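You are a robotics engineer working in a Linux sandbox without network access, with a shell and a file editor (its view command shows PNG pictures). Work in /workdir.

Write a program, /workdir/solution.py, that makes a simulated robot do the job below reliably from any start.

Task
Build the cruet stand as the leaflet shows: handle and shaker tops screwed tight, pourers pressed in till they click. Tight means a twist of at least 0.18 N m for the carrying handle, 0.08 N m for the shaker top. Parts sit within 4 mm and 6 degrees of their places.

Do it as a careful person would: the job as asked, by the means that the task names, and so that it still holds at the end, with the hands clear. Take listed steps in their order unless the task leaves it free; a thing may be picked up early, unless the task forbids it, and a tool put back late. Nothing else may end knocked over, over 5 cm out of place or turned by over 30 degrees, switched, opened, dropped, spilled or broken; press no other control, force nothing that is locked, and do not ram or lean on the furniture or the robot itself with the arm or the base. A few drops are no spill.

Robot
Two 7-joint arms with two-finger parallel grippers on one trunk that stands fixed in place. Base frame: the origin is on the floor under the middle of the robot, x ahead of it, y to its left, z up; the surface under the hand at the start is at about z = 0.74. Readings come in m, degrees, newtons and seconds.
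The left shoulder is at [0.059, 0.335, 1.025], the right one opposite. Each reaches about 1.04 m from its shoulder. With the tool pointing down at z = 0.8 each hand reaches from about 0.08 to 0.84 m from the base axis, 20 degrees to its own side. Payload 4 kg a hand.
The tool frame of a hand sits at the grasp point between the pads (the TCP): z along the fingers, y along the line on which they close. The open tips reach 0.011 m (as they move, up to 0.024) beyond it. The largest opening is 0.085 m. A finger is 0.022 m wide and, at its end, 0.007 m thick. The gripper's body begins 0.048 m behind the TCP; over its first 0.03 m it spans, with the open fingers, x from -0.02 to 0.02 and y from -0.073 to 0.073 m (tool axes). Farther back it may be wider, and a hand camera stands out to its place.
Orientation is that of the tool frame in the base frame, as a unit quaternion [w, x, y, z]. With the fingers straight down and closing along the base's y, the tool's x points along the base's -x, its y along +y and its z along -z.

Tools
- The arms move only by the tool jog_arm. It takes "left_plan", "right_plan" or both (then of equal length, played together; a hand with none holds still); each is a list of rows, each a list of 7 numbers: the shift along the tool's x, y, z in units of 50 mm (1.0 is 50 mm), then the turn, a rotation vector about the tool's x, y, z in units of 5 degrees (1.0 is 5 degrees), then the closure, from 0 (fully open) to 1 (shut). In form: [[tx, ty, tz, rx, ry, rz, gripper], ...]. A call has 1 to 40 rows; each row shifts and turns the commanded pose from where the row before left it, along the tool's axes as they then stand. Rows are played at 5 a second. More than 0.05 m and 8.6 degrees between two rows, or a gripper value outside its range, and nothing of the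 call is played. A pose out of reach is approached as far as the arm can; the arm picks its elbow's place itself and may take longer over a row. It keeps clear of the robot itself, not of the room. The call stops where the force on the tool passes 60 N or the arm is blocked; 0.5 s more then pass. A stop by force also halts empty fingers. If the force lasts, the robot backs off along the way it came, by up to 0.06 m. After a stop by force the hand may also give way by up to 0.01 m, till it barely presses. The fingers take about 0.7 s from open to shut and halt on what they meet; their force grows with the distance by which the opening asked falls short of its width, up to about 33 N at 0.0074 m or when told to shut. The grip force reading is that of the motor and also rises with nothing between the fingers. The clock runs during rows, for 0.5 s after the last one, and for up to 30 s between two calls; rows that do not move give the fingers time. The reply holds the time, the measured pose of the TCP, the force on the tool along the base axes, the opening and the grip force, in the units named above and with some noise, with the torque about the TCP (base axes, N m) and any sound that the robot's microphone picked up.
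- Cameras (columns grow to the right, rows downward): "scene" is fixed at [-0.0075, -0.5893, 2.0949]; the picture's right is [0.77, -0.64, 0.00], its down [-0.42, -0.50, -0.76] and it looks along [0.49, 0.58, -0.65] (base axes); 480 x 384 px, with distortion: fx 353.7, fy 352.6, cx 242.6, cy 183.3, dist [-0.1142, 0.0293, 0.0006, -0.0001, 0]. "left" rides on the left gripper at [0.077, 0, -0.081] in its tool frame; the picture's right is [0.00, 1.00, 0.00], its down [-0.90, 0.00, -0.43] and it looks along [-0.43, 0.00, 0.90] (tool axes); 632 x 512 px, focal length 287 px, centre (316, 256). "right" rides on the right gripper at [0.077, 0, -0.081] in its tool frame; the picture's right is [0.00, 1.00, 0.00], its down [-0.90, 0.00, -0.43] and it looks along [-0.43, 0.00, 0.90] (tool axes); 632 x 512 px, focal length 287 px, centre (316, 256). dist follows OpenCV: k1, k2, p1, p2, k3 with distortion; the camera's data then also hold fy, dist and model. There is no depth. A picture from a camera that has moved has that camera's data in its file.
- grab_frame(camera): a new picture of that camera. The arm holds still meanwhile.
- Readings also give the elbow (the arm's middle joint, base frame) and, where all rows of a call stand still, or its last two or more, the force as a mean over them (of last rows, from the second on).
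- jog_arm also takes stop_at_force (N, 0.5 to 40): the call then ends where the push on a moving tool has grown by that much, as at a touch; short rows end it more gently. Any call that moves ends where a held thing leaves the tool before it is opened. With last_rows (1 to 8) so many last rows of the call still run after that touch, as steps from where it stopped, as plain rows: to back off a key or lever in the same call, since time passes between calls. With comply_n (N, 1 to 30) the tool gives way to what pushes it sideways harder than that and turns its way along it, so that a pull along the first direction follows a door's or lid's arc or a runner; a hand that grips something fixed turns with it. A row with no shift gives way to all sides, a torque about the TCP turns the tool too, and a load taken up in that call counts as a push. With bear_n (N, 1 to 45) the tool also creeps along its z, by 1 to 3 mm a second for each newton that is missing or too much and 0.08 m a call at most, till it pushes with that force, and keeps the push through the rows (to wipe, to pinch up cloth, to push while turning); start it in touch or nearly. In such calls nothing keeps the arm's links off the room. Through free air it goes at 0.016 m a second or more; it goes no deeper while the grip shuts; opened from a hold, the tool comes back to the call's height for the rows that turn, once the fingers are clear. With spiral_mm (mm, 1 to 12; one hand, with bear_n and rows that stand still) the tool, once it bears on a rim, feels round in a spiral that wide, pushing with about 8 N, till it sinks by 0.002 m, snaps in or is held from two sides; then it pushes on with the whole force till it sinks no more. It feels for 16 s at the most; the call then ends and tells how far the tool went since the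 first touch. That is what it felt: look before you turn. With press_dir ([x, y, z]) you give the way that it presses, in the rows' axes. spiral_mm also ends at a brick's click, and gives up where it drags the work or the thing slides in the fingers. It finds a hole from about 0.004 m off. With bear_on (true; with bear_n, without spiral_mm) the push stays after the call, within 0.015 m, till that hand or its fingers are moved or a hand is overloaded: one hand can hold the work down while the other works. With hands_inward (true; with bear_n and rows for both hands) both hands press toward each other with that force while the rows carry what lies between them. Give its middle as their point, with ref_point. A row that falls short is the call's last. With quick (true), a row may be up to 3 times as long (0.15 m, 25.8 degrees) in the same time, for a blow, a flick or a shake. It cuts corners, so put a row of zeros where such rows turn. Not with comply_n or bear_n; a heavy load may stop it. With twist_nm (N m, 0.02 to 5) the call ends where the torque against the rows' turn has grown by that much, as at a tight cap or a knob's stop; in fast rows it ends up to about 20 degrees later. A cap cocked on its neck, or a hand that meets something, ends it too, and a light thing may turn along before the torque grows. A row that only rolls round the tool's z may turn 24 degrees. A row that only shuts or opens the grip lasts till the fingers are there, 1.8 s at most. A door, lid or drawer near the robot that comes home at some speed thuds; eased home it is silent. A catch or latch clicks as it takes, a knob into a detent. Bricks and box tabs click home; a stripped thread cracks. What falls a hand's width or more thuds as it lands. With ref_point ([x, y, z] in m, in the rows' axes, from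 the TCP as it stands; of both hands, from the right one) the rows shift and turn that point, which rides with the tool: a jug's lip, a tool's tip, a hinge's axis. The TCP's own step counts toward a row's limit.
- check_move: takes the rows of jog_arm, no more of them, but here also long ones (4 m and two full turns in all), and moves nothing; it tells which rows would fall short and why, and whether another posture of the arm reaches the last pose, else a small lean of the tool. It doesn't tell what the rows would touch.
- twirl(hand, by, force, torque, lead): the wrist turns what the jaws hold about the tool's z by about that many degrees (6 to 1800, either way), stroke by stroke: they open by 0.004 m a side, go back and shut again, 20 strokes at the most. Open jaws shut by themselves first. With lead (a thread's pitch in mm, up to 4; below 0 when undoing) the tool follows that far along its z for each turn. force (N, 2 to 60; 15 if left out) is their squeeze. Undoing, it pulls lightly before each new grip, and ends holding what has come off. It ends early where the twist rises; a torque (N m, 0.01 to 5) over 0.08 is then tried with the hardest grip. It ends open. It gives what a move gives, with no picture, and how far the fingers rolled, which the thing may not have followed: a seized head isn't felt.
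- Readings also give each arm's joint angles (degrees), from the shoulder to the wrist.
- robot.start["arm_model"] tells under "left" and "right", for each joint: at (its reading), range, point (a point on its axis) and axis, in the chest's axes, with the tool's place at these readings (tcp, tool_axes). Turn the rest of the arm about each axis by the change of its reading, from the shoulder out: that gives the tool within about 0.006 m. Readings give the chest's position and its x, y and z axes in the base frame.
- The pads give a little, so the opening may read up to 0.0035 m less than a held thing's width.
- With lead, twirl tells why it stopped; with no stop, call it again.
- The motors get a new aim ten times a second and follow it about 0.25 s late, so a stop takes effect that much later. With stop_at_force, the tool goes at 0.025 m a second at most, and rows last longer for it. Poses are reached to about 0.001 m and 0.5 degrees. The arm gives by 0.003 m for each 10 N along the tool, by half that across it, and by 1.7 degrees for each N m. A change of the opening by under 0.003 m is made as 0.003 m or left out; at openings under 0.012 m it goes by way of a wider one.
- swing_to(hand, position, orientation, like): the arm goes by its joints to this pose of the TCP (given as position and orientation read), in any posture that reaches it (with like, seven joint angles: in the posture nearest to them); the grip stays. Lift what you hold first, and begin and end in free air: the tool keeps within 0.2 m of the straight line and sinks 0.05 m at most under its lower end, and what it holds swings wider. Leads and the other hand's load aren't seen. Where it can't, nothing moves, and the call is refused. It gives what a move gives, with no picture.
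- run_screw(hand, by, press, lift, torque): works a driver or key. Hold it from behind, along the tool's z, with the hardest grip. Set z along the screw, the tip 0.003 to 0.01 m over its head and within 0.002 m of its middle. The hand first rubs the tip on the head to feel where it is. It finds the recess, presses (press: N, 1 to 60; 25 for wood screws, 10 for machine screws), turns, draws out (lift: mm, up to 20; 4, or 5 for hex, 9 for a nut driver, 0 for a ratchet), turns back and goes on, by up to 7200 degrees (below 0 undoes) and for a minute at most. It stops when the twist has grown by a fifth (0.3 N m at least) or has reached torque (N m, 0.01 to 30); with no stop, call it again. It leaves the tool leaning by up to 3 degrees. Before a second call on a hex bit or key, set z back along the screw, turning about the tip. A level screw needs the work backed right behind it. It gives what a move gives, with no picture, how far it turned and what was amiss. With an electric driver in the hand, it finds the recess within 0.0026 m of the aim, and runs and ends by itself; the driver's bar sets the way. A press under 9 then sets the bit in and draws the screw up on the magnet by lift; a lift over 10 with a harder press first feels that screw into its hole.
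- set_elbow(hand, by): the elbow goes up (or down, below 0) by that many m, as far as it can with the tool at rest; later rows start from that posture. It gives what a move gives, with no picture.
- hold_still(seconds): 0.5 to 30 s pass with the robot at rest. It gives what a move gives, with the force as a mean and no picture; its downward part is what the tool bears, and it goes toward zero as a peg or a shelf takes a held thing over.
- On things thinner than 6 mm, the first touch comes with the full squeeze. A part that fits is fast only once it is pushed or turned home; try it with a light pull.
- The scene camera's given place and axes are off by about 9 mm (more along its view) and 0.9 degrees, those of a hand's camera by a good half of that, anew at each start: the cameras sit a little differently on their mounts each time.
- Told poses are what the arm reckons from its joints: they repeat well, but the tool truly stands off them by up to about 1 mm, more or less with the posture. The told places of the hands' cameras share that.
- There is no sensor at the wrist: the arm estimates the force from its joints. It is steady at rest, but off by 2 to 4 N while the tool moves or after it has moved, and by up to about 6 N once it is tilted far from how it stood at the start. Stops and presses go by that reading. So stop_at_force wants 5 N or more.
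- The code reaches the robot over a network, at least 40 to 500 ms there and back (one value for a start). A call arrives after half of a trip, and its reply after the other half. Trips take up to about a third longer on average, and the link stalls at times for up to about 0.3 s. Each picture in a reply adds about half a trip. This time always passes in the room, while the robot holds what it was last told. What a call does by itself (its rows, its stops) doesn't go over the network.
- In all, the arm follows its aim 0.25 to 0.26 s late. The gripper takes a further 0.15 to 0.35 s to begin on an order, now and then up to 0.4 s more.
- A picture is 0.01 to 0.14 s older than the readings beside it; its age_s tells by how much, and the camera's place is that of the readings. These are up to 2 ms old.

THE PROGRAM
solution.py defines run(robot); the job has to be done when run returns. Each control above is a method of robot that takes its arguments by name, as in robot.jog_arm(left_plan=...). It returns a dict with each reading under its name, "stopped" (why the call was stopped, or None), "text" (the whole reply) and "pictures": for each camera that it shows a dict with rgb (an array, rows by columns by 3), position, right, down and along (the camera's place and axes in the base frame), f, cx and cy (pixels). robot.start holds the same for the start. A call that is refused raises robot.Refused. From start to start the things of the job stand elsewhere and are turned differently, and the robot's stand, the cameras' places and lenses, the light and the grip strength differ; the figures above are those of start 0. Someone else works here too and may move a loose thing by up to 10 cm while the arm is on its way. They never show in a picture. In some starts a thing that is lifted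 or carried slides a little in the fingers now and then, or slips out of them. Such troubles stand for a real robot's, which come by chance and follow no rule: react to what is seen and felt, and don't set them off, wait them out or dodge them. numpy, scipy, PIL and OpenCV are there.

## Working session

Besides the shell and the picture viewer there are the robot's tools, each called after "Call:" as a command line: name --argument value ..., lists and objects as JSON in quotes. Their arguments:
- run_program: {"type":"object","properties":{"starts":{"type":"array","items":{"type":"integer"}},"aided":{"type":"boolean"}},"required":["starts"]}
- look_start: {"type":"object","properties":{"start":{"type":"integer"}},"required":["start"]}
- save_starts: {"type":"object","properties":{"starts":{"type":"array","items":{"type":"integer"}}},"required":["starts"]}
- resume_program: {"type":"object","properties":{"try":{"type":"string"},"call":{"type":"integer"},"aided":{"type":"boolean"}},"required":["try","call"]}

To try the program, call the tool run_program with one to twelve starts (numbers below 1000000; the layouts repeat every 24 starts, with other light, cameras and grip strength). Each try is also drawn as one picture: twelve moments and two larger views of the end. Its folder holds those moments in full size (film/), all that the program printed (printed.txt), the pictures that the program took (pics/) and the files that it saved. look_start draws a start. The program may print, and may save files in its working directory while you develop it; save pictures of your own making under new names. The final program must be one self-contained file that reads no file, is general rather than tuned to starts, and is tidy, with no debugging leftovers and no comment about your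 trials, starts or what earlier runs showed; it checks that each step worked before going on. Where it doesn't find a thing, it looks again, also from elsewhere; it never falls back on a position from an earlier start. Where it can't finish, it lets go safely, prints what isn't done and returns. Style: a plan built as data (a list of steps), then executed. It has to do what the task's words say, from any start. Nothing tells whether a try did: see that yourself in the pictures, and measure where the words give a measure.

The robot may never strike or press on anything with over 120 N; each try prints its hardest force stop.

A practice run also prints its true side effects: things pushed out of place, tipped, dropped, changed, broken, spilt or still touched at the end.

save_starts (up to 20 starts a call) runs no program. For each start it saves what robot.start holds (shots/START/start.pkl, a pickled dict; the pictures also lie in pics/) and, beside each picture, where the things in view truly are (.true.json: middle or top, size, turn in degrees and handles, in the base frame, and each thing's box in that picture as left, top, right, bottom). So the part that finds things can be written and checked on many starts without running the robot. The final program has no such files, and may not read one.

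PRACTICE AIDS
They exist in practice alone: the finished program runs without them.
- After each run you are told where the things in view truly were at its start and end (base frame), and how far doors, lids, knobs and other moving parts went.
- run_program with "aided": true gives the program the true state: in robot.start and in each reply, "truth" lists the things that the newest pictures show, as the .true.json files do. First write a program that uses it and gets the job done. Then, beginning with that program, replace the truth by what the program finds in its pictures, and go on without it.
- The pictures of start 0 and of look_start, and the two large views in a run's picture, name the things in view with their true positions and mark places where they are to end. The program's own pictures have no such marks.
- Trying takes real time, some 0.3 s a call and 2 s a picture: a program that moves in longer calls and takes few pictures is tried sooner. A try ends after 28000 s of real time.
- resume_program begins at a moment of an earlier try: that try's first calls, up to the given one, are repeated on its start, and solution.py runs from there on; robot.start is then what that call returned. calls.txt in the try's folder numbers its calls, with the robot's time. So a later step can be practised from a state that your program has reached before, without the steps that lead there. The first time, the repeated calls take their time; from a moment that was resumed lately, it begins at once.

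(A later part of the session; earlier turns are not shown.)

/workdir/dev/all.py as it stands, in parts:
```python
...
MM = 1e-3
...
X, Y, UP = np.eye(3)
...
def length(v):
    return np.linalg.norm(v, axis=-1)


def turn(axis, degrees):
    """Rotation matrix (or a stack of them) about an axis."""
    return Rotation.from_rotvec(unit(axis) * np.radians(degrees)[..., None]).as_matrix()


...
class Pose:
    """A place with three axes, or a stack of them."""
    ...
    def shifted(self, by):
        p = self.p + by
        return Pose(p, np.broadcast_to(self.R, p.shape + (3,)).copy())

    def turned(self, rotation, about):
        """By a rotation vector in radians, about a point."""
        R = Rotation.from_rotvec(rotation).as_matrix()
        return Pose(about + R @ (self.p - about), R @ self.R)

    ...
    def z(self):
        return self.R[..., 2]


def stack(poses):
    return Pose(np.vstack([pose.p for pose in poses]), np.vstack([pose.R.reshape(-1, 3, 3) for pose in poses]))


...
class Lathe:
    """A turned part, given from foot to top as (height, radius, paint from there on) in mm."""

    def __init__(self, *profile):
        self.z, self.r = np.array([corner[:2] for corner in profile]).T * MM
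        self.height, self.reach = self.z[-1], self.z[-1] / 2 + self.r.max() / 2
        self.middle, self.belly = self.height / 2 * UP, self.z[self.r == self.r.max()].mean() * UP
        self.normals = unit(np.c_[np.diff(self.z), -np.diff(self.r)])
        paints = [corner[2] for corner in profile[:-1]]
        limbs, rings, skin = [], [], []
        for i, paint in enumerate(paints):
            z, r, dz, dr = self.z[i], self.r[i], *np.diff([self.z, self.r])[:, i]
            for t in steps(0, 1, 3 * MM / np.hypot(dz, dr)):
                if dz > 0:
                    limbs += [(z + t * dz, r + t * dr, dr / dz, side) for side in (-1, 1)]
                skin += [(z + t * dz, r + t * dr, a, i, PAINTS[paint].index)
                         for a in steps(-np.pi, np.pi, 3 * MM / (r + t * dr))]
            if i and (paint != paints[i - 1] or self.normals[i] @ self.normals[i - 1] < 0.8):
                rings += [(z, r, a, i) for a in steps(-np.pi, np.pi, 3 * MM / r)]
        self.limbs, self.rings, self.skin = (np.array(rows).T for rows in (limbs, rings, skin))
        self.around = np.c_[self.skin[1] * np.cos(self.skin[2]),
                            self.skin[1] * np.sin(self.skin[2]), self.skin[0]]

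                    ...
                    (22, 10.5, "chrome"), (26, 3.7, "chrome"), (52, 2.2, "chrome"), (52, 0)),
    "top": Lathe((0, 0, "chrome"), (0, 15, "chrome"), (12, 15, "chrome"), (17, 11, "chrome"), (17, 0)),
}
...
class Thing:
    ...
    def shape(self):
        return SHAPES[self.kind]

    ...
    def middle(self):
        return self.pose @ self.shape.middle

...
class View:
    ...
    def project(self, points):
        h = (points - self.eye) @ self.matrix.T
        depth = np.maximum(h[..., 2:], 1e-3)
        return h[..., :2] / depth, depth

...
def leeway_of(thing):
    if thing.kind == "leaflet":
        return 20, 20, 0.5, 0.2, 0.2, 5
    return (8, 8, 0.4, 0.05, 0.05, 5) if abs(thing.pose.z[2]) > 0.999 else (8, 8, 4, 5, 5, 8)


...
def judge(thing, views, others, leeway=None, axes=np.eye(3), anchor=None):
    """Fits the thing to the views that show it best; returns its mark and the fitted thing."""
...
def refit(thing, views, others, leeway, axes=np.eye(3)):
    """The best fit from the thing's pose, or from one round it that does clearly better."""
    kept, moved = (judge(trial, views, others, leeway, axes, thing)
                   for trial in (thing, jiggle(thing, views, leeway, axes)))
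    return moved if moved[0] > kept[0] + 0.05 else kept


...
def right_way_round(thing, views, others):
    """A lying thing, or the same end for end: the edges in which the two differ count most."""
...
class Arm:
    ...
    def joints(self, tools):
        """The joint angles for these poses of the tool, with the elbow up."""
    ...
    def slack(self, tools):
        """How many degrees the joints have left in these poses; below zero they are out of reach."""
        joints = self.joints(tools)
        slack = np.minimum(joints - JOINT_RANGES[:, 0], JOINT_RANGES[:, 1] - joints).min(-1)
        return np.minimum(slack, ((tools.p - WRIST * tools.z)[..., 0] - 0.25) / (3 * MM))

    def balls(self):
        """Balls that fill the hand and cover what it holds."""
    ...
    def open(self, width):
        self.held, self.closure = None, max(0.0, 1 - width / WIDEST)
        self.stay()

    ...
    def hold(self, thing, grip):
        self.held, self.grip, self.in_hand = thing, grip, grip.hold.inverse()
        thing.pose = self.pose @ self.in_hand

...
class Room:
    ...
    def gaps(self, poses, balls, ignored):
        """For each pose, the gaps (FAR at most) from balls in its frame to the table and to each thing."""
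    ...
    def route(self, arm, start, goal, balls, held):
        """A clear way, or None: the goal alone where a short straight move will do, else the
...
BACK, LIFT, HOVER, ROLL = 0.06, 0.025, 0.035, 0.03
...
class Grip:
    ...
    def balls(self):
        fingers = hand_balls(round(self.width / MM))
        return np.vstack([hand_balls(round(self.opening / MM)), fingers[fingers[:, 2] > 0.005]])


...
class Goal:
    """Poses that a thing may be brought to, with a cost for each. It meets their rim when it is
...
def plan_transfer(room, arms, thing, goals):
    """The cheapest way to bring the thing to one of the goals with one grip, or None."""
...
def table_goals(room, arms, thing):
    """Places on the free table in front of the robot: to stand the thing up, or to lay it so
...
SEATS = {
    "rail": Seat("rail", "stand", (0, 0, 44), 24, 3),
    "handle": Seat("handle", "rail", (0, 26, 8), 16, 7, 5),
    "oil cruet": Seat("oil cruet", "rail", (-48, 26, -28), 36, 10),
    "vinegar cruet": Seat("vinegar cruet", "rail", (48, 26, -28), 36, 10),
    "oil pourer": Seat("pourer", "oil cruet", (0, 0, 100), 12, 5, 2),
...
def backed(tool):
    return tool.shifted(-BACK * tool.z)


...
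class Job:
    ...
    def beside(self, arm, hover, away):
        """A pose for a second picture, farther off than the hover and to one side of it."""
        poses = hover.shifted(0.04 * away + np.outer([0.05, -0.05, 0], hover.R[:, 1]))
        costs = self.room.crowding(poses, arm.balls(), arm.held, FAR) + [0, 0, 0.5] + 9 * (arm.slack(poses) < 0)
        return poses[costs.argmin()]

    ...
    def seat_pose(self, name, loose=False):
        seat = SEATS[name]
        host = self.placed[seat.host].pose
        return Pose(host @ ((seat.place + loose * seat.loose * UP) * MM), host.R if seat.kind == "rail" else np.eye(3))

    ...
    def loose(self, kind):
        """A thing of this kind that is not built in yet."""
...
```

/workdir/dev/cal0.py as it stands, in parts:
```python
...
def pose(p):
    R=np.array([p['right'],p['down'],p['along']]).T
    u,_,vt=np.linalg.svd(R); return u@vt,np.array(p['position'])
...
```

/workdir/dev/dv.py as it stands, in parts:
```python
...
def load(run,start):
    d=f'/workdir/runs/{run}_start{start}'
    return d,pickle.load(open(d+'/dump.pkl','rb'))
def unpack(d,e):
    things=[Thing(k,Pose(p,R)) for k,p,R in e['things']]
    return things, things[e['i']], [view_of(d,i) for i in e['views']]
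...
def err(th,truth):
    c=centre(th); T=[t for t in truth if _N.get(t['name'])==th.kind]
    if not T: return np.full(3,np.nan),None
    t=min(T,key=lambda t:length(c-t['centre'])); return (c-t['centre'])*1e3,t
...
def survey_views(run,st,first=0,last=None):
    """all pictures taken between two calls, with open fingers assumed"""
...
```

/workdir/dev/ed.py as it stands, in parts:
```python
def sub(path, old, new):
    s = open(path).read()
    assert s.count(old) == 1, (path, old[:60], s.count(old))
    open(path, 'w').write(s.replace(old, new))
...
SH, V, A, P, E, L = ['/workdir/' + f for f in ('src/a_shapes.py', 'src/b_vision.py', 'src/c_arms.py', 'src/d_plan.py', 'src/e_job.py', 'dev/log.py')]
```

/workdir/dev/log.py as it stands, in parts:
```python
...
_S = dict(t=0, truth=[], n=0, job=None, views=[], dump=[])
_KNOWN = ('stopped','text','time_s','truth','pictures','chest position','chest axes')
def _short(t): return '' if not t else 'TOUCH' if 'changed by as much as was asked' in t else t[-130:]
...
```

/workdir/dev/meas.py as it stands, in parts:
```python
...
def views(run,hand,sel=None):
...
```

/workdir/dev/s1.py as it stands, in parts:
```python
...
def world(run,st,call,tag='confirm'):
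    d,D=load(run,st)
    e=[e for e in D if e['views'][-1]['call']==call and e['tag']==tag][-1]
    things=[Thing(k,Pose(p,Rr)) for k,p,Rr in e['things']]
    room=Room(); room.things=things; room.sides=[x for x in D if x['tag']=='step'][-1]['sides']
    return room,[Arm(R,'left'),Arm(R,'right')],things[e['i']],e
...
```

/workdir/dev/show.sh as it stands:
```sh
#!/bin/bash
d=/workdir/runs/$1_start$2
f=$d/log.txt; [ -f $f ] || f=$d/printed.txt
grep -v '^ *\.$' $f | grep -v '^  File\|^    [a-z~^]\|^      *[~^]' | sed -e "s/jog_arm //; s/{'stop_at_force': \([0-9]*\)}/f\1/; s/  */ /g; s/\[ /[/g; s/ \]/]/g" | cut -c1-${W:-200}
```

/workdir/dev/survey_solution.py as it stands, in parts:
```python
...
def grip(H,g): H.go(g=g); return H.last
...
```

```bash
cd /workdir && sed -i "s/'chest position','chest axes')/'chest position','chest axes','head pan, tilt')/" dev/log.py && W=190 dev/show.sh 028 53 | head -24; echo; W=190 dev/show.sh 028 49 | grep -v " [lr] {}" | sed 's/{.head pan.*//' | head -30; echo;  W=190 dev/show.sh 028 32 | grep -n -B8 -A22 "no clear way"; ls runs/028_start49/pics | sed -n 1,400p | tr '\n' ' ' | grep -o "7[0-9][0-9]_[a-z]*.png" | tr '\n' ' '
```

```text
 0 #0 STEP survey table cpu 1
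 88 #44 stock rai594,181 sta633,-53 oil748,-336 vin671,-127L pot681,-290 pep565,-317 sal648,-365 han724,130L top574,-259 pou701,72L top566,-204 pou639,70L
 88 #44 STEP draw_near stand cpu 47
 125 #50 confirm vinegar cruet [48, 50] True [1.41, 1.47, 1.27, 1.27] moved [-0.9 -3.9 6.9] err [-1.7 1. 1.6] tilt 76/71
 153 #60 confirm vinegar cruet [58, 60] True [1.57, 1.57, 1.44, 1.44] moved [0.9 3.4 -5.7] err [-1.7 2.5 2.1] tilt 69/71
 153 #60 way vinegar cruet left w46/56 a45 lean 31 cost 5.0 -> U [420. 240. 740.]
 167 #69 l {} [672.4 -135.2 894.5] F [-0.4 0.3 0.1] Tz -0.07 w 34.0 stopped in row 3 (left hand): the held thing left the tool; the commanded pose is now the measured one {'heard': 'thud'}
 172 #71 TROUBLE it slipped out of the fingers
 174 #72 stock rai594,181 sta633,-53 oil748,-336 vin420,241 pot681,-290 pep565,-317 sal648,-365 han724,130L top574,-259 pou701,72L top566,-204 pou639,70L
 174 #72 STEP draw_near stand cpu 50
 174 #72 SEARCH vinegar cruet [420.2 240.7 901.6]
 310 #143 found [751.9 -140.8 762.2] [0.5 0.9 -0.]
 324 #149 confirm stand [147, 149] True [1.04, 1.04] moved [0.3 -0.2 -0.] err [-1. 1. -0.3] tilt 0/0 dyaw 1.1
 324 #149 way stand right w25/35 a0 lean 0 cost 0.9 -> U [420. 0. 740.]
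 344 #161 in hand stand 161 [0.67, 1.23] moved [-3.3 0.1 -1.9] 2 err [-0.6 -0.3 -2.4] tilt 1/0 dyaw 0.2
 344 #161 aim [422.4 -26. 791.1]
 349 #165 r f6 [423.5 -26.2 788.7] F [0.8 -0.6 -5.] Tz -0.01 w 26.0 TOUCH 
 350 #166 r f6 [423. -26.3 788.9] F [0. -0.9 -4.9] Tz -0.09 w 26.0 TOUCH 
 397 #184 confirm stand [175, 180, 184] True [1.28, 1.28] moved [-0.8 1.3 -0.1] err [-2.2 1.1 -0.1] tilt 0/0 dyaw 0.6
 397 #184 STEP set_in rail cpu 63
 412 #191 confirm rail [189, 191] True [1.8, 1.8] moved [0.6 -0.2 0.4] err [-0.8 1.1 -0.6] tilt 0/0 dyaw 0.1
 412 #191 way rail left w48/68 a0 lean 0 cost 1.3 -> rail [419.8 1.1 783.9]
 428 #203 confirm stand [201, 203] True [1.13, 1.04] moved [-0.7 0.8 -0.] err [-2.9 1.9 -0.1] tilt 0/0 dyaw 0.2
 428 #203 in hand rail 203 [1.34, 1.37] moved [-0.6 -0. -0.] 0 err [-0.6 -0. -0.3] tilt 0/0 dyaw -0.2

 0 #0 STEP survey table cpu 1
 100 #47 stock rai545,131 sta599,-121 oil681,-530L vin704,-263 pot603,-411 pep533,-377 sal422,-287L han678,86L top588,-294 pou655,191 top659,-392 pou548,22L
 100 #47 STEP draw_near stand cpu 44
 138 #53 confirm stand [51, 53] True [0.86, 0.85] moved [-0.3 -0.5 -0.] err [53.5 -19.8 -0.4] tilt 0/0 dyaw 10.0
 138 #53 way stand right w25/35 a0 lean 0 cost 1.5 -> U [380. -50. 740.]
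 144 #57 r f8 [602.5 -95.9 788.7] F [0.1 -1.9 2.3] Tz 0.1 w 35.2 
 148 #60 TROUBLE the fingers did not close on it
 149 #61 stock rai545,131 sta599,-122 oil681,-530L vin704,-263 pot603,-411 pep533,-377 sal422,-287L han678,86L top588,-294 pou655,191 top659,-392 pou548,22L
 149 #61 STEP draw_near stand cpu 47
 156 #66 confirm stand [64, 66] False [0.24, 0.46] moved [0. 0. 0.] err [65.5 -24.8 -0.4] tilt 0/0 dyaw 10.0
 156 #66 SEARCH stand [598.5 -121.8 755.6]
 185 #81 found [532.9 -95.8 755.8] [0. 0. 1.]
 205 #91 confirm stand [89, 91] True [1.3, 1.29] moved [-0.1 -0.4 -0.1] err [-0.1 0.7 -0.3] tilt 0/0 dyaw -0.9
 205 #91 way stand left w25/35 a0 lean 0 cost 1.4 -> U [380. -50. 740.]
 210 #95 l f8 [541.2 -71.7 787.6] F [1.4 -1. -0.4] Tz 0.08 w 35.2 
 225 #103 in hand stand 103 [0.66, 1.39] moved [-0.2 0. -5.8] 0 err [1.4 0.3 -3.] tilt 0/1 dyaw -0.3
 225 #103 aim [380.1 -76.1 794.9]
 231 #107 l f6 [380.1 -77.1 791.4] F [0.6 -1.2 -5.4] Tz -0.02 w 26.0 TOUCH 
 232 #108 l f6 [380.1 -76.8 791.4] F [0.3 -1.3 -6.6] Tz -0.03 w 26.0 TOUCH 
 267 #124 confirm stand [117, 121, 124] True [1.31, 1.3] moved [-1.1 -0.2 -0.1] err [-0.2 0.3 -0.1] tilt 0/0 dyaw 0.8
 267 #124 STEP set_in rail cpu 54
 284 #134 confirm rail [132, 134] True [1.84, 1.84] moved [-0. 0.2 -0.2] err [-0.1 0.9 -0.5] tilt 0/0 dyaw -0.0
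 284 #134 way rail left w48/68 a0 lean 0 cost 1.3 -> rail [378.8 -50.7 783.9]
 289 #137 l f8 [571.4 131.1 792.] F [-0.6 0.4 0.6] Tz -0.06 w 68.4 
 300 #146 confirm stand [144, 146] True [1.04, 0.99] moved [-1.5 0.3 -0.] err [-1.7 0.6 -0.1] tilt 0/0 dyaw 0.6
 300 #146 in hand rail 146 [1.37, 1.35] moved [-0.2 0.6 0.2] 0 err [0.2 0.1 -0.6] tilt 0/0 dyaw 0.3
 300 #146 aim [377.6 -77.1 806.6]
 308 #150 l f6 [378.7 -77.2 806.6] F [1.5 1.3 0.1] Tz -0.13 w 47.3 TOUCH 
 310 #151 l f6 [378.8 -77.1 806.6] F [0.3 0.8 0.] Tz -0.13 w 46.9 TOUCH 
 314 #156 sits rail [154, 156] True [1.74, 1.74] err [-0.7 0.6 -0.1] tilt 0/0 dyaw 0.6

118-1083 #489 confirm salt shaker [487, 489] True [1.56, 1.56, 1.46, 1.46] moved [-0.3 1. 2.1] err [-0.6 1.1 0.5] tilt 90/90
119-1083 #489 way salt shaker right w33/43 a90 lean 1 cost 7.7 -> L [420. -273. 756.5]
120-1110 #502 in hand salt shaker 502 [0.79, 1.4] moved [0.1 1.8 0.4] 2 err [-0.2 0.1 -0.2] tilt 92/90
121-1110 #502 aim [420. -239.4 770.]
122-1117 #506 r f6 [420.2 -239.6 769.8] F [1. 1.4 3.7] Tz 0.05 w 31.6 TOUCH 
123-1118 #507 r f6 [420.1 -239.3 769.6] F [1.4 2.1 2.9] Tz -0.01 w 31.6 TOUCH 
124-1136 #516 confirm salt shaker [514, 516] True [1.51, 1.51, 1.37, 1.38] moved [1.4 -0.1 0.3] err [-1.2 0.9 0.5] tilt 90/90
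125-1136 #516 way salt shaker right w33/43 a60 lean 30 cost 5.6 -> U [420. 240. 740.]
126:1149 #524 TROUBLE the right arm finds no clear way
127:1150 #525 TROUBLE the right arm finds no clear way
128-1156 #527 r f6 [421.8 -230.5 767.4] F [1.6 1.5 1.4] Tz -0.12 w 32.5 TOUCH 
129-1157 #528 r f6 [421.8 -230.4 767.4] F [2. 1.4 1.4] Tz -0.2 w 32.5 TOUCH 
130-1161 #530 STEP set_in salt shaker cpu 72
131-1161 #530 SEARCH salt shaker [421.7 -239.7 756.6]
132-1194 #545 found [418.9 -240.4 756.4] [0. 1. -0.]
133-1203 #551 confirm salt shaker [549, 551] True [1.48, 1.48, 1.37, 1.37] moved [-0.2 0.5 -0.] err [-0.3 0.1 0.5] tilt 90/90
134-1203 #551 way salt shaker right w33/43 a60 lean 30 cost 5.5 -> U [420. 240. 740.]
135-1224 #562 in hand salt shaker 562 [0.71, 0.92] moved [0. -0. -0.] 0 err [0.7 -0.3 0.7] tilt 0/0
136-1224 #562 aim [427.6 232.4 782.3]
137-1231 #566 r f6 [427.9 233. 782.5] F [1.9 1.8 0.8] Tz 0.32 w 31.9 TOUCH 
138-1232 #567 r f6 [427.9 233. 782.5] F [2.1 1.7 0.8] Tz 0.32 w 31.9 TOUCH 
139-1253 #578 confirm salt shaker [576, 578] True [1.32, 1.32] moved [-0.8 -0.4 -0.] err [-0.5 -0.9 -0.] tilt 0/0
140-1253 #578 way salt shaker left w33/43 a0 lean 0 cost 1.3 -> salt shaker [472.5 32.3 755.5]
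141-1280 #591 confirm rail [589, 591] True [0.81, 0.81] moved [-0.3 -1.3 -0.1] err [-1.1 -0.9 -0.5] tilt 0/0 dyaw -0.5
142-1280 #591 in hand salt shaker 591 [0.83, 1.12] moved [-1.8 -1.4 1.] 1 err [-0.4 -0.5 1.5] tilt 1/0
143-1280 #591 aim [473.5 31.8 819.]
144-1290 #595 l f6 [473. 32.1 820.8] F [1.2 0.1 1.6] Tz -0.09 w 31.9 TOUCH 
145-1292 #596 l f6 [473. 32.2 820.8] F [0.3 0.9 0.8] Tz -0.08 w 31.9 TOUCH 
146-1297 #601 sits salt shaker [599, 601] True [1.42, 1.42] err [0.3 -1.2 -0.5] tilt 0/0
147-1297 #601 STEP set_in pepper shaker cpu 77
148-1322 #610 confirm pepper shaker [608, 610] True [1.57, 1.57] moved [-0.3 0.4 -0.] err [-1.1 0.1 -0.6] tilt 0/0
149-1322 #610 way pepper shaker right w33/43 a0 lean 0 cost 1.3 -> pepper shaker [368.4 35.4 755.5]
709_left.png 711_left.png 719_left.png 721_left.png 728_right.png 731_right.png 743_right.png 745_right.png 753_right.png 755_right.png 760_right.png 762_right.png 777_right.png 780_right.png 782_right.png 785_right.png 790_right.png 795_right.png 797_right.png 
```

```bash
cd /workdir && cat dev/dv.py dev/s1.py dev/ed.py; ls dev runs/028_start49 | tr '\n' ' '
```

```text
"""helpers to replay dumps"""
import sys, pickle, glob, json, types
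sys.path.insert(0,'/workdir')
import numpy as np, cv2
src=''.join(open(f).read() for f in sorted(glob.glob('/workdir/src/[a-z]_*.py')))
S=types.ModuleType('S'); sys.modules['S']=S; exec(compile(src,'S','exec'),S.__dict__)
from S import *
np.set_printoptions(precision=1,suppress=True,linewidth=200)
_N = {'cruet stand':'stand','holed rail':'rail','green oil cruet':'oil cruet','brown vinegar cruet':'vinegar cruet','white salt shaker':'salt shaker','black pepper shaker':'pepper shaker','blue toothpick pot':'pot','carrying handle':'handle','pourer':'pourer','shaker top':'top','red drying board':'red board','white cruet board':'white board'}
_G={}
def view_of(d, info):
    if d not in _G:
        calls=[int(l.split()[0]) for l in open(d+'/calls.txt') if 'grab_frame' in l]
        fs=sorted([f for f in glob.glob(d+'/pics/*.png') if '/000_' not in f],key=lambda f:int(f.split('/')[-1].split('_')[0]))
        _G[d]=[(f,np.array(json.load(open(f[:-4]+'.json'))['position']),np.array(json.load(open(f[:-4]+'.json'))['right'])) for f in fs],calls
    fs,calls=_G[d]
    k=calls.index(info['call']) if info['call'] in calls else 0
    f=min(enumerate(fs),key=lambda a:length(a[1][1]-info['told'][0])+.1*length(a[1][2]-info['told'][1][:,0])+1e-6*abs(a[0]-k))[1]
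    assert length(f[1]-info['told'][0])<1e-3
    f=f[0]
    rgb=cv2.imread(f)[...,::-1].copy()
    p,R=info['told']; L=info['lens']
    pic=dict(rgb=rgb,position=p,right=R[:,0],down=R[:,1],along=R[:,2],f=L[0,0],cx=L[0,2]+.5,cy=L[1,2]+.5)
    tool=Pose(*info['tool'])
    v=View(pic,Camera(Pose(*info['mount']),info['tint']),[tool@corners(b) for b in hand_boxes(info['width'])[:7]])
    v.tool=tool; v.truth=info['truth']; v.call=info['call']; v.side=info['side']; v.width=info['width']
    return v
def load(run,start):
    d=f'/workdir/runs/{run}_start{start}'
    return d,pickle.load(open(d+'/dump.pkl','rb'))
def unpack(d,e):
    things=[Thing(k,Pose(p,R)) for k,p,R in e['things']]
    return things, things[e['i']], [view_of(d,i) for i in e['views']]
def centre(th): return th.pose @ (np.array([0,0,{'stand':.034,'rail':.004,'red board':.016,'white board':.005}.get(th.kind, th.shape.height/2)]))
def err(th,truth):
    c=centre(th); T=[t for t in truth if _N.get(t['name'])==th.kind]
    if not T: return np.full(3,np.nan),None
    t=min(T,key=lambda t:length(c-t['centre'])); return (c-t['centre'])*1e3,t
def draw(v,things,colours,z=3,half=110,others=()):
    c=v.project(things[0].middle)[0]
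    x0,y0=int(np.clip(c[0]-half,0,632-2*half)),int(np.clip(c[1]-half,0,512-2*half))
    im=cv2.resize(v.rgb[y0:y0+2*half,x0:x0+2*half,::-1],None,fx=z,fy=z,interpolation=cv2.INTER_CUBIC)
    for th,col in zip(things,colours):
        pts=visible_outline(th,v,others)[0]
        for u in v.project(pts)[0]:
            cv2.circle(im,(int((u[0]-x0+.5)*z),int((u[1]-y0+.5)*z)),1,col,-1)
    return im
def survey_views(run,st,first=0,last=None):
    """all pictures taken between two calls, with open fingers assumed"""
    d,D=load(run,st); infos={v['side']:v for e in D for v in e['views'] if 'side' in v}
    calls=[int(l.split()[0]) for l in open(d+'/calls.txt') if 'grab_frame' in l]
    steps_=[e for e in D if e['tag']=='step']; last=last or steps_[1]['call']; arms=dict(zip(('left','right'),steps_[1]['arms']))
    fs=sorted([f for f in glob.glob(d+'/pics/*.png') if '/000_' not in f],key=lambda f:int(f.split('/')[-1].split('_')[0])); out=[]
    i0=next(iter(infos.values())); cam=Pose(*i0['tool']).inverse()@Pose(*i0['told'])
    for f,c in zip(fs,calls):
        if not first<=c<=last: continue
        j=json.load(open(f[:-4]+'.json')); side='left' if 'left' in f.split('/')[-1] else 'right'
        pic=dict(j,rgb=cv2.imread(f)[...,::-1].copy()); tool=camera_pose(pic)@cam.inverse(); a=arms[side]
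        v=View(pic,Camera(Pose(a[0],a[1]),a[2]),[tool@corners(b) for b in hand_boxes(.085)[:7]]); v.call=c; v.tool=tool; out.append(v)
    return out,[Thing(k,Pose(p,R)) for k,p,R in steps_[1]['things']]
from dv import *
class R: start=pickle.load(open('/workdir/shots/0/start.pkl','rb'))
def world(run,st,call,tag='confirm'):
    d,D=load(run,st)
    e=[e for e in D if e['views'][-1]['call']==call and e['tag']==tag][-1]
    things=[Thing(k,Pose(p,Rr)) for k,p,Rr in e['things']]
    room=Room(); room.things=things; room.sides=[x for x in D if x['tag']=='step'][-1]['sides']
    return room,[Arm(R,'left'),Arm(R,'right')],things[e['i']],e
def stray(arc):
    a,b=arc.p[0],arc.p[-1]; t=np.clip((arc.p-a)@(b-a)/(length(b-a)**2+1e-9),0,1)
    return length(arc.p-a-t[:,None]*(b-a)).max(), min(a[2],b[2])-arc.p[:,2].min()
if __name__=='__main__':
  for st,call in ((25,155),(34,169),(46,142),(28,884)):
    room,arms,th,e=world('026',st,call)
    way=plan_transfer(room,arms,th,table_goals(room,arms,th)); arm=way.arm
    arm.pose=(way.start@way.grip.hold).shifted(LIFT*UP); arm.width=way.grip.width; arm.hold(th,way.grip)
    goal=(way.end@way.grip.hold).shifted(HOVER*UP)
    legs=room.route(arm,arm.pose,goal,arm.balls(),th)
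    print(st,[l.p*1e3 for l in legs],arm.joints(legs[0]).round(),arm.joints(legs[1]).round(),np.array(stray(arm.arc(*legs[:2])))*1e3, legs[0].z.round(2), legs[1].z.round(2))
def sub(path, old, new):
    s = open(path).read()
    assert s.count(old) == 1, (path, old[:60], s.count(old))
    open(path, 'w').write(s.replace(old, new))
def between(path, first, nxt, new):
    s = open(path).read()
    i = s.index(first); j = s.index(nxt, i)
    open(path, 'w').write(s[:i] + new + s[j:])
SH, V, A, P, E, L = ['/workdir/' + f for f in ('src/a_shapes.py', 'src/b_vision.py', 'src/c_arms.py', 'src/d_plan.py', 'src/e_job.py', 'dev/log.py')]
dev: all.py base.py build.sh c1.py cal.pkl cal0.py cal2.pkl data.py dv.py e1.py ed.py g1.py g2.py g3.py g4.py g5.py g5.sh g6.py g7.py g8.py g9.py gt.pkl h1.py h2.py h3.py h4.py h5.py h6.py h7.py kin.py l1.py l2.py l3.py lib.py log.py meas.py p1.py p2.py p3.py p4.py p5.py plan_view.py r1.py resume.py s1.py s2.py s3.py s4.py sheet.py show.sh survey_solution.py t1.py t2.py t3.py t4.py t5.py t6.py t7.py t8.py test_handle.py test_swing.py test_top.py worlds.pkl x.py  runs/028_start49: calls.txt dump.pkl film film.png log.txt pics printed.txt solution.py 
```

```bash
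cd /workdir/dev && cat > s5.py <<'EOF'
from dv import *
d,D=load('028',49)
e=[e for e in D if e['views'][-1]['call']==744][-1]; things,th,views=unpack(d,e)
e2=[e for e in D if e['views'][-1]['call']==710][-1]; things2,th2,views2=unpack(d,e2)
sv,_=survey_views('028',49,720,737)
def crop(v,th,half,z):
    c=v.project(th.middle)[0]; x0,y0=int(np.clip(c[0]-half,0,632-2*half)),int(np.clip(c[1]-half,0,512-2*half))
    return cv2.resize(v.rgb[y0:y0+2*half,x0:x0+2*half,::-1],None,fx=z,fy=z,interpolation=cv2.INTER_CUBIC)
r1=np.hstack([crop(v,th,25,6) for v in sv][:5]); r2=np.hstack([crop(v,th,50,3) for v in views]+[crop(v,th2,50,3) for v in views2]+[np.zeros((300,300,3),np.uint8)])
cv2.imwrite('/workdir/v/a.png',np.vstack([r1,r2]))
for t,vs in((th,views),(th,sv),(th2,views2)):
    oth=[x for x in things if x is not th and x.kind!='top']
    fl=Thing('top',t.pose@Pose(t.shape.height*UP,turn(X,180)))
    print([round(refit(x,vs,oth,leeway_of(x))[0],2) for x in(t,fl)])
EOF
python3 s5.py
```

```text
[np.float64(1.18), np.float64(1.42)]
[np.float64(1.1), np.float64(1.16)]
[np.float64(1.25), np.float64(0.95)]
```

View /workdir/v/a.png

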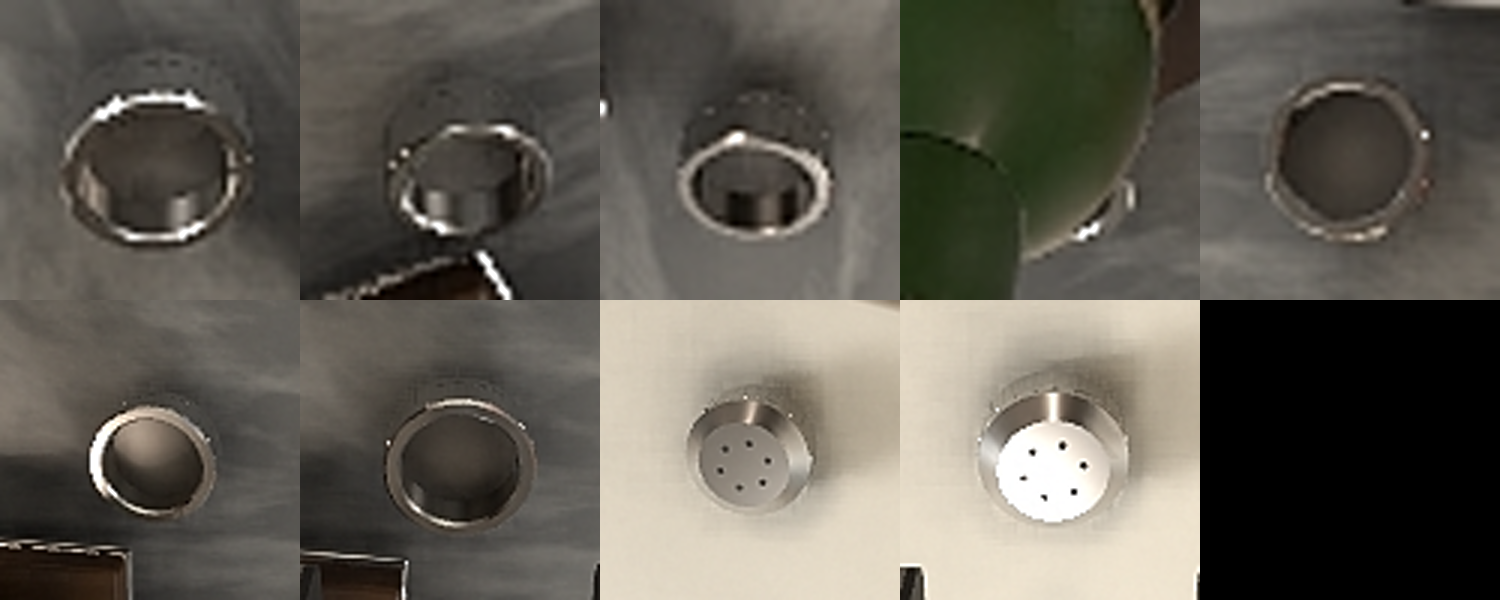

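```bash
cd /workdir/dev && cat > s6.py <<'EOF'
from s1 import *
def at_step(run,st,step,k=0):
    d,D=load(run,st); e=[e for e in D if e['tag']=='step' and e['step']==step][k]
    class RR(R): Refused=ValueError
    job=Job(RR); job.room.things=[Thing(k,Pose(p,Rr)) for k,p,Rr in e['things']]; job.room.sides=e['sides']
    job.placed={k:job.room.things[i] for k,i in e['placed'].items()}
    return job
def plan(job,thing,name):
    goals=table_goals(job.room,job.arms,thing)
    goals.insert(0,Goal([job.seat_pose(name,loose=True)],[0],(SEATS[name].entry-SEATS[name].loose)*MM,20,name))
    return plan_transfer(job.room,job.arms,thing,goals)
if __name__=='__main__':
    job=at_step('028',53,('set_in','oil cruet')); th=job.loose('oil cruet'); w=plan(job,th,'oil cruet'); arm=w.arm
    tool=w.start@w.grip.hold; hov=backed(tool); b=job.beside(arm,hov,-hov.z)
    print(arm.side,w.grip.lean,w.cost,tool.p*1e3,tool.z.round(2),[arm.slack(x) for x in(tool,hov,b)],arm.joints(hov),arm.joints(b))
    room,arms,th,e=world('028',32,516)
    way=plan_transfer(room,arms,th,table_goals(room,arms,th)); arm=way.arm
    print(way.grip.lean,way.cost,way.end.p)
EOF
python3 s6.py; sed -n '514,527p' /workdir/runs/028_start32/calls.txt | cut -c1-220
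```

```text
right 0 1.1088022480436253 [ 748.5 -335.6  865.7] [ 0. -0. -1.] [np.float64(14.077028654572914), np.float64(3.7391435851403685), np.float64(-18.0)] [-0.1 63.9  0.  21.7  0.  94.4  0.1] [ -4.2  70.2   0.    0.    0.  109.8   4.2]
60 5.613509820208412 [0.4 0.2 0.7]
514 1134.7 s grab_frame
515 1136.2 s jog_arm
516 1136.5 s grab_frame
517 1138.0 s jog_arm
518 1139.0 s jog_arm
519 1140.0 s jog_arm
520 1143.5 s jog_arm
521 1144.5 s jog_arm
522 1145.5 s jog_arm
523 1147.5 s jog_arm
524 1148.9 s jog_arm
525 1150.5 s jog_arm
526 1152.6 s jog_arm
527 1156.1 s jog_arm
```

```bash
cd /workdir/dev && cat > s7.py <<'EOF'
from s1 import *
room,arms,th,e=world('028',32,516)
way=plan_transfer(room,arms,th,table_goals(room,arms,th)); arm=way.arm
rng=np.random.default_rng(0)
for k in range(6):
    tool=(way.start@way.grip.hold).shifted(LIFT*UP); 
    arm.held=None; arm.pose=tool.turned(rng.normal(size=3)*.01*(k>0),tool.p).shifted(rng.normal(size=3)*.0015*(k>0)); arm.width=way.grip.width; arm.hold(th,way.grip)
    goal=(way.end@way.grip.hold).shifted(HOVER*UP)
    legs=room.route(arm,arm.pose,goal,arm.balls(),th)
    if legs:
        arc=arm.arc(*legs[:2])
        print([l.p*1e3 for l in legs],arm.joints(legs[0]).round(),arm.joints(legs[1]).round(),arm.slack(arc).min(),arc.p[:,0].min()*1e3,room.gaps(arc,arm.balls(),th).min()*1e3, arm.slack(stack([arm.pose,goal])), room.gaps(stack([arm.pose,goal]),arm.balls(),th).min(1)*1e3)
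    else: print(None)
print(arm.joints(arm.pose),arm.joints(goal))
EOF
python3 s7.py
```

```text
[array([ 372.1, -244.5, 1017.2]), array([ 400.3,  190.5, 1017.2]), array([427.6, 232.4, 817.2])] [ 38.  16.   0. 101.  24.  83.  45.] [ 32.  53.   0.  58. -58.  90. 114.] 21.660939721706157 350.87663330325336 20.08618380585368 [31.1 28.3] [24.6 30. ]
[array([ 370.2, -245.4, 1017.2]), array([ 400.3,  190.5, 1017.2]), array([427.6, 232.4, 817.2])] [ 38.  16.   0. 101.  23.  83.  45.] [ 32.  53.   0.  58. -58.  90. 114.] 21.660939721706157 351.6317460025474 21.592646461425474 [30.9 28.3] [24.3 30. ]
[array([ 370.9, -245.2, 1017.2]), array([ 400.3,  190.5, 1017.2]), array([427.6, 232.4, 817.2])] [ 39.  17.   0. 101.  24.  84.  43.] [ 32.  53.   0.  58. -58.  90. 114.] 21.660939721706157 348.33793711115226 20.446915191769964 [31.7 28.3] [23.8 30. ]
None
[array([ 370.7, -245.1, 1017.2]), array([ 400.3,  190.5, 1017.2]), array([427.6, 232.4, 817.2])] [ 38.  16.   0. 101.  23.  83.  45.] [ 32.  53.   0.  58. -58.  90. 114.] 21.660939721706157 351.1526216430122 21.28352763082622 [30.8 28.3] [24.8 30. ]
None
[ 36.   43.6   0.  106.5  31.4  53.4  29.7] [ 34.   74.9   0.   46.3 -58.9  83.2 122.3]
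```

```bash
cd /workdir/dev && python3 - <<'EOF'
from ed import *
sub(SH,'''            if i and (paint != paints[i - 1] or self.normals[i] @ self.normals[i - 1] < 0.8):
''','''            if i and (paint != paints[i - 1] or not 0.8 <= self.normals[i] @ self.normals[i - 1] < 0.9999):
''')
sub(SH,'''    """A turned part, given from foot to top as (height, radius, paint from there on) in mm."""''',
'''    """A turned part, given from foot to top as (height, radius, paint from there on) in mm.
    An edge shows at a sharp corner, and at a point given within a straight stretch."""''')
sub(SH,'''    "top": Lathe((0, 0, "chrome"), (0, 15, "chrome"), (12, 15, "chrome"), (17, 11, "chrome"), (17, 0)),''',
'''    "top": Lathe((0, 0, "chrome"), (0, 12, "chrome"), (0, 15, "chrome"), (12, 15, "chrome"),
                 (17, 11, "chrome"), (17, 0)),''')
EOF
ls -d ../runs/02[0-9]* | tr '\n' ' '; cat > s8.py <<'EOF'
from dv import *
import os
rows=[]
for d in sorted(glob.glob('/workdir/runs/02[68]_start*'))[int(sys.argv[1])::2]:
    D=pickle.load(open(d+'/dump.pkl','rb'))
    for e in D:
        if e['tag']!='confirm': continue
        try: things,th,views=unpack(d,e)
        except AssertionError: continue
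        oth=[x for x in things if x is not th]
        m,f=refit(th,views,oth,leeway_of(th)); er,t=err(f,views[-1].truth)
        last=judge(f,views[-1:],oth,(.3,.3,.3,.1,.1,.1))[0]
        fl=None
        if isinstance(th.shape,Lathe) and (th.lies or th.kind=='top'):
            c=2*th.shape.belly if th.lies else th.shape.height*UP
            fl=refit(Thing(th.kind,f.pose@Pose(c,turn(X,180))),views,oth,leeway_of(th))[0]
        rows.append((d[-11:],views[-1].call,th.kind,th.lies,round(th.middle[2]*1e3),m,last,fl,length(er),t and t['tilt']))
pickle.dump(rows,open(f'/tmp/rows{sys.argv[1]}.pkl','wb'))
EOF
(python3 s8.py 0 &  python3 s8.py 1; wait); python3 - <<'EOF'
import pickle,numpy as np
R=pickle.load(open('/tmp/rows0.pkl','rb'))+pickle.load(open('/tmp/rows1.pkl','rb'))
print(len(R))
print('lowest last-view marks')
for r in sorted([r for r in R if r[5]>.7],key=lambda r:r[6])[:22]: print(*[round(x,2) if isinstance(x,float) else x for x in r])
print('flip margins')
for r in sorted([r for r in R if r[7] is not None],key=lambda r:r[5]-r[7])[:25]: print(*[round(x,2) if isinstance(x,float) else x for x in r])
EOF
```

```text
../runs/020_start0 ../runs/021_start7 ../runs/022_start7 ../runs/023_start7 ../runs/024_start7 ../runs/025_start7 ../runs/026_start25 ../runs/026_start26 ../runs/026_start28 ../runs/026_start29 ../runs/026_start31 ../runs/026_start34 ../runs/026_start46 ../runs/026_start47 ../runs/027_start25 ../runs/028_start24 ../runs/028_start27 ../runs/028_start30 ../runs/028_start32 ../runs/028_start49 ../runs/028_start53 397
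lowest last-view marks
028_start49 53 stand False 756 0.86 0.32 None 57.07 0
028_start30 421 pourer True 751 0.74 0.57 0.83 0.99 90
028_start32 356 pourer True 752 0.84 0.77 0.56 2.58 90
026_start28 445 pourer True 750 0.91 0.82 0.55 1.14 90
028_start49 660 rail False 792 0.78 0.84 None 1.01 0
026_start34 144 handle True 763 0.96 0.87 0.43 2.12 79
028_start27 507 rail False 791 0.75 0.9 None 1.09 0
028_start27 911 rail False 791 1.01 0.91 None 0.92 0
026_start29 178 handle True 771 0.94 0.92 0.46 1.54 88
028_start30 542 rail False 791 1.02 0.92 None 1.54 0
028_start32 106 stand False 756 1.04 0.92 None 2.51 0
028_start49 516 pourer True 751 1.01 0.93 0.52 1.48 90
026_start31 809 rail False 791 1.12 0.93 None 1.2 0
028_start30 130 stand False 756 1.04 0.94 None 2.11 0
028_start32 364 pourer True 751 1.06 0.94 0.53 1.16 90
028_start32 392 pourer True 750 0.98 0.95 0.58 1.25 90
028_start30 912 rail False 791 1.07 0.96 None 1.55 0
028_start49 146 stand False 756 1.04 0.96 None 1.81 0
026_start46 142 handle True 754 1.07 0.96 0 2.39 88
026_start28 321 pourer True 751 1.02 0.96 0.66 1.54 90
028_start53 149 stand False 756 1.04 0.96 None 1.42 0
026_start28 338 pourer True 750 0.98 0.97 0.53 1.02 90
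flip margins
028_start49 744 top False 749 1.18 1.12 1.56 2.19 180
028_start49 1195 top False 828 1.32 1.44 1.67 4.49 180
028_start49 921 top False 828 1.38 1.42 1.71 4.52 180
028_start49 1215 top False 828 1.33 1.51 1.61 4.36 180
028_start49 1231 top False 828 1.32 1.46 1.58 4.43 180
028_start49 1221 top False 828 1.31 1.47 1.57 4.41 180
028_start49 1059 top False 828 1.44 1.43 1.7 4.09 180
028_start49 1200 top False 828 1.34 1.44 1.6 4.36 180
028_start49 1210 top False 828 1.33 1.51 1.57 4.52 180
028_start49 1241 top False 828 1.4 1.52 1.63 4.48 180
028_start49 1247 top False 828 1.37 1.46 1.61 4.41 180
028_start49 1262 top False 828 1.36 1.49 1.59 4.45 180
028_start49 1205 top False 828 1.37 1.53 1.6 4.5 180
028_start49 1257 top False 828 1.35 1.49 1.57 4.32 180
028_start49 1226 top False 828 1.34 1.53 1.56 4.41 180
028_start49 1252 top False 828 1.38 1.49 1.59 4.3 180
028_start49 1236 top False 828 1.34 1.51 1.56 4.3 180
028_start49 1267 top False 828 1.31 1.47 1.48 4.24 180
026_start28 884 pepper shaker True 756 1.62 1.72 1.77 3.24 90
028_start30 421 pourer True 751 0.74 0.57 0.83 0.99 90
026_start28 838 pepper shaker True 753 1.05 1.07 1.07 3.64 90
026_start28 859 pepper shaker True 753 1.19 1.2 1.19 3.24 90
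026_start26 394 pepper shaker True 754 1.33 1.34 1.31 3.4 90
028_start49 622 salt shaker True 757 1.59 1.68 1.5 0.96 90
028_start27 467 salt shaker True 757 1.22 1.12 1.11 1.95 90
```

```bash
cd /workdir/dev && python3 - <<'EOF'
import pickle,numpy as np
R=pickle.load(open('/tmp/rows0.pkl','rb'))+pickle.load(open('/tmp/rows1.pkl','rb'))
m=sorted(round(r[5]-r[7],2) for r in R if r[2]=='top' and r[9]==0); print(len(m),[float(x) for x in m])
EOF
cat > s9.py <<'EOF'
from dv import *
for d in sorted(glob.glob('/workdir/runs/02[68]_start*'))[int(sys.argv[1])::2]:
    D=pickle.load(open(d+'/dump.pkl','rb'))
    for e in D:
        if e['tag']!='confirm': continue
        if not Thing(e['things'][e['i']][0],Pose(*e['things'][e['i']][1:])).lies: continue
        try: things,th,views=unpack(d,e)
        except AssertionError: continue
        oth=[x for x in things if x is not th]
        m,f=refit(th,views,oth,leeway_of(th)); er,t=err(f,views[-1].truth)
        g=right_way_round(f,views,oth)
        if g.pose.z@f.pose.z<0 or 'shaker' in th.kind: print(d[-11:],views[-1].call,th.kind,'FLIP' if g.pose.z@f.pose.z<0 else '',er,err(g,views[-1].truth)[0],f.pose.z.round(2),t['yaw'])
EOF
(python3 s9.py 0 &  python3 s9.py 1; wait)
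```

```text
33 [0.24, 0.25, 0.26, 0.27, 0.27, 0.29, 0.29, 0.29, 0.29, 0.29, 0.31, 0.31, 0.33, 0.34, 0.34, 0.35, 0.36, 0.36, 0.36, 0.37, 0.37, 0.4, 0.4, 0.4, 0.41, 0.42, 0.43, 0.43, 0.44, 0.45, 0.47, 0.5, 0.55]
026_start28 838 pepper shaker  [-0.5 -0.3 -3.6] [-0.2 -0.1 -3. ] [0.4 0.9 0. ] 153.0
026_start28 859 pepper shaker  [ 0.3 -0.1 -3.2] [ 0.3  0.1 -3.1] [0. 1. 0.] 179.0
026_start28 884 pepper shaker  [ 0.1 -3.  -1.1] [ 0.1 -0.5 -0.7] [-0.  1.  0.] -180.0
026_start31 371 salt shaker  [-0.6 -2.  -1.1] [-0.6 -2.2 -1.1] [0.1 1.  0. ] 176.0
028_start30 53 salt shaker  [ 0.4  0.5 -1.4] [ 0.4  0.6 -1.4] [-0.   0.9  0.3] -3.0
028_start49 593 salt shaker  [-0.3  0.1 -0.9] [-0.4  0.1 -0.9] [-1.   0.  -0.1] 89.0
028_start49 622 salt shaker  [-0.2  0.8 -0.5] [-0.2  0.9 -0.5] [ 0. -1.  0.] 180.0
026_start26 394 pepper shaker  [-0.1 -3.4 -0.5] [-0.1 -3.4 -0.4] [-0.  1.  0.] 2.0
026_start34 50 pepper shaker  [-0.2 -0.3 -5.1] [-0.2 -0.5 -5.8] [0.  1.  0.2] 2.0
028_start27 439 salt shaker  [-0.7  0.1 -1. ] [-0.7 -0.1 -1.2] [ 0.1 -1.   0. ] 7.0
028_start27 467 salt shaker  [ 0.  -1.6 -1.1] [ 0.1 -1.8 -1.3] [-0.  1.  0.] -180.0
028_start32 489 salt shaker  [-1.  -0.2 -1.2] [-1.  -0.2 -1.3] [-0. -1.  0.] 0.0
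028_start32 516 salt shaker  [-0.9 -1.1 -1.5] [-0.9 -1.2 -1.6] [0. 1. 0.] 179.0
028_start32 551 salt shaker  [-0.2 -2.  -1.4] [-0.1 -2.  -1.4] [0. 1. 0.] 179.0
```

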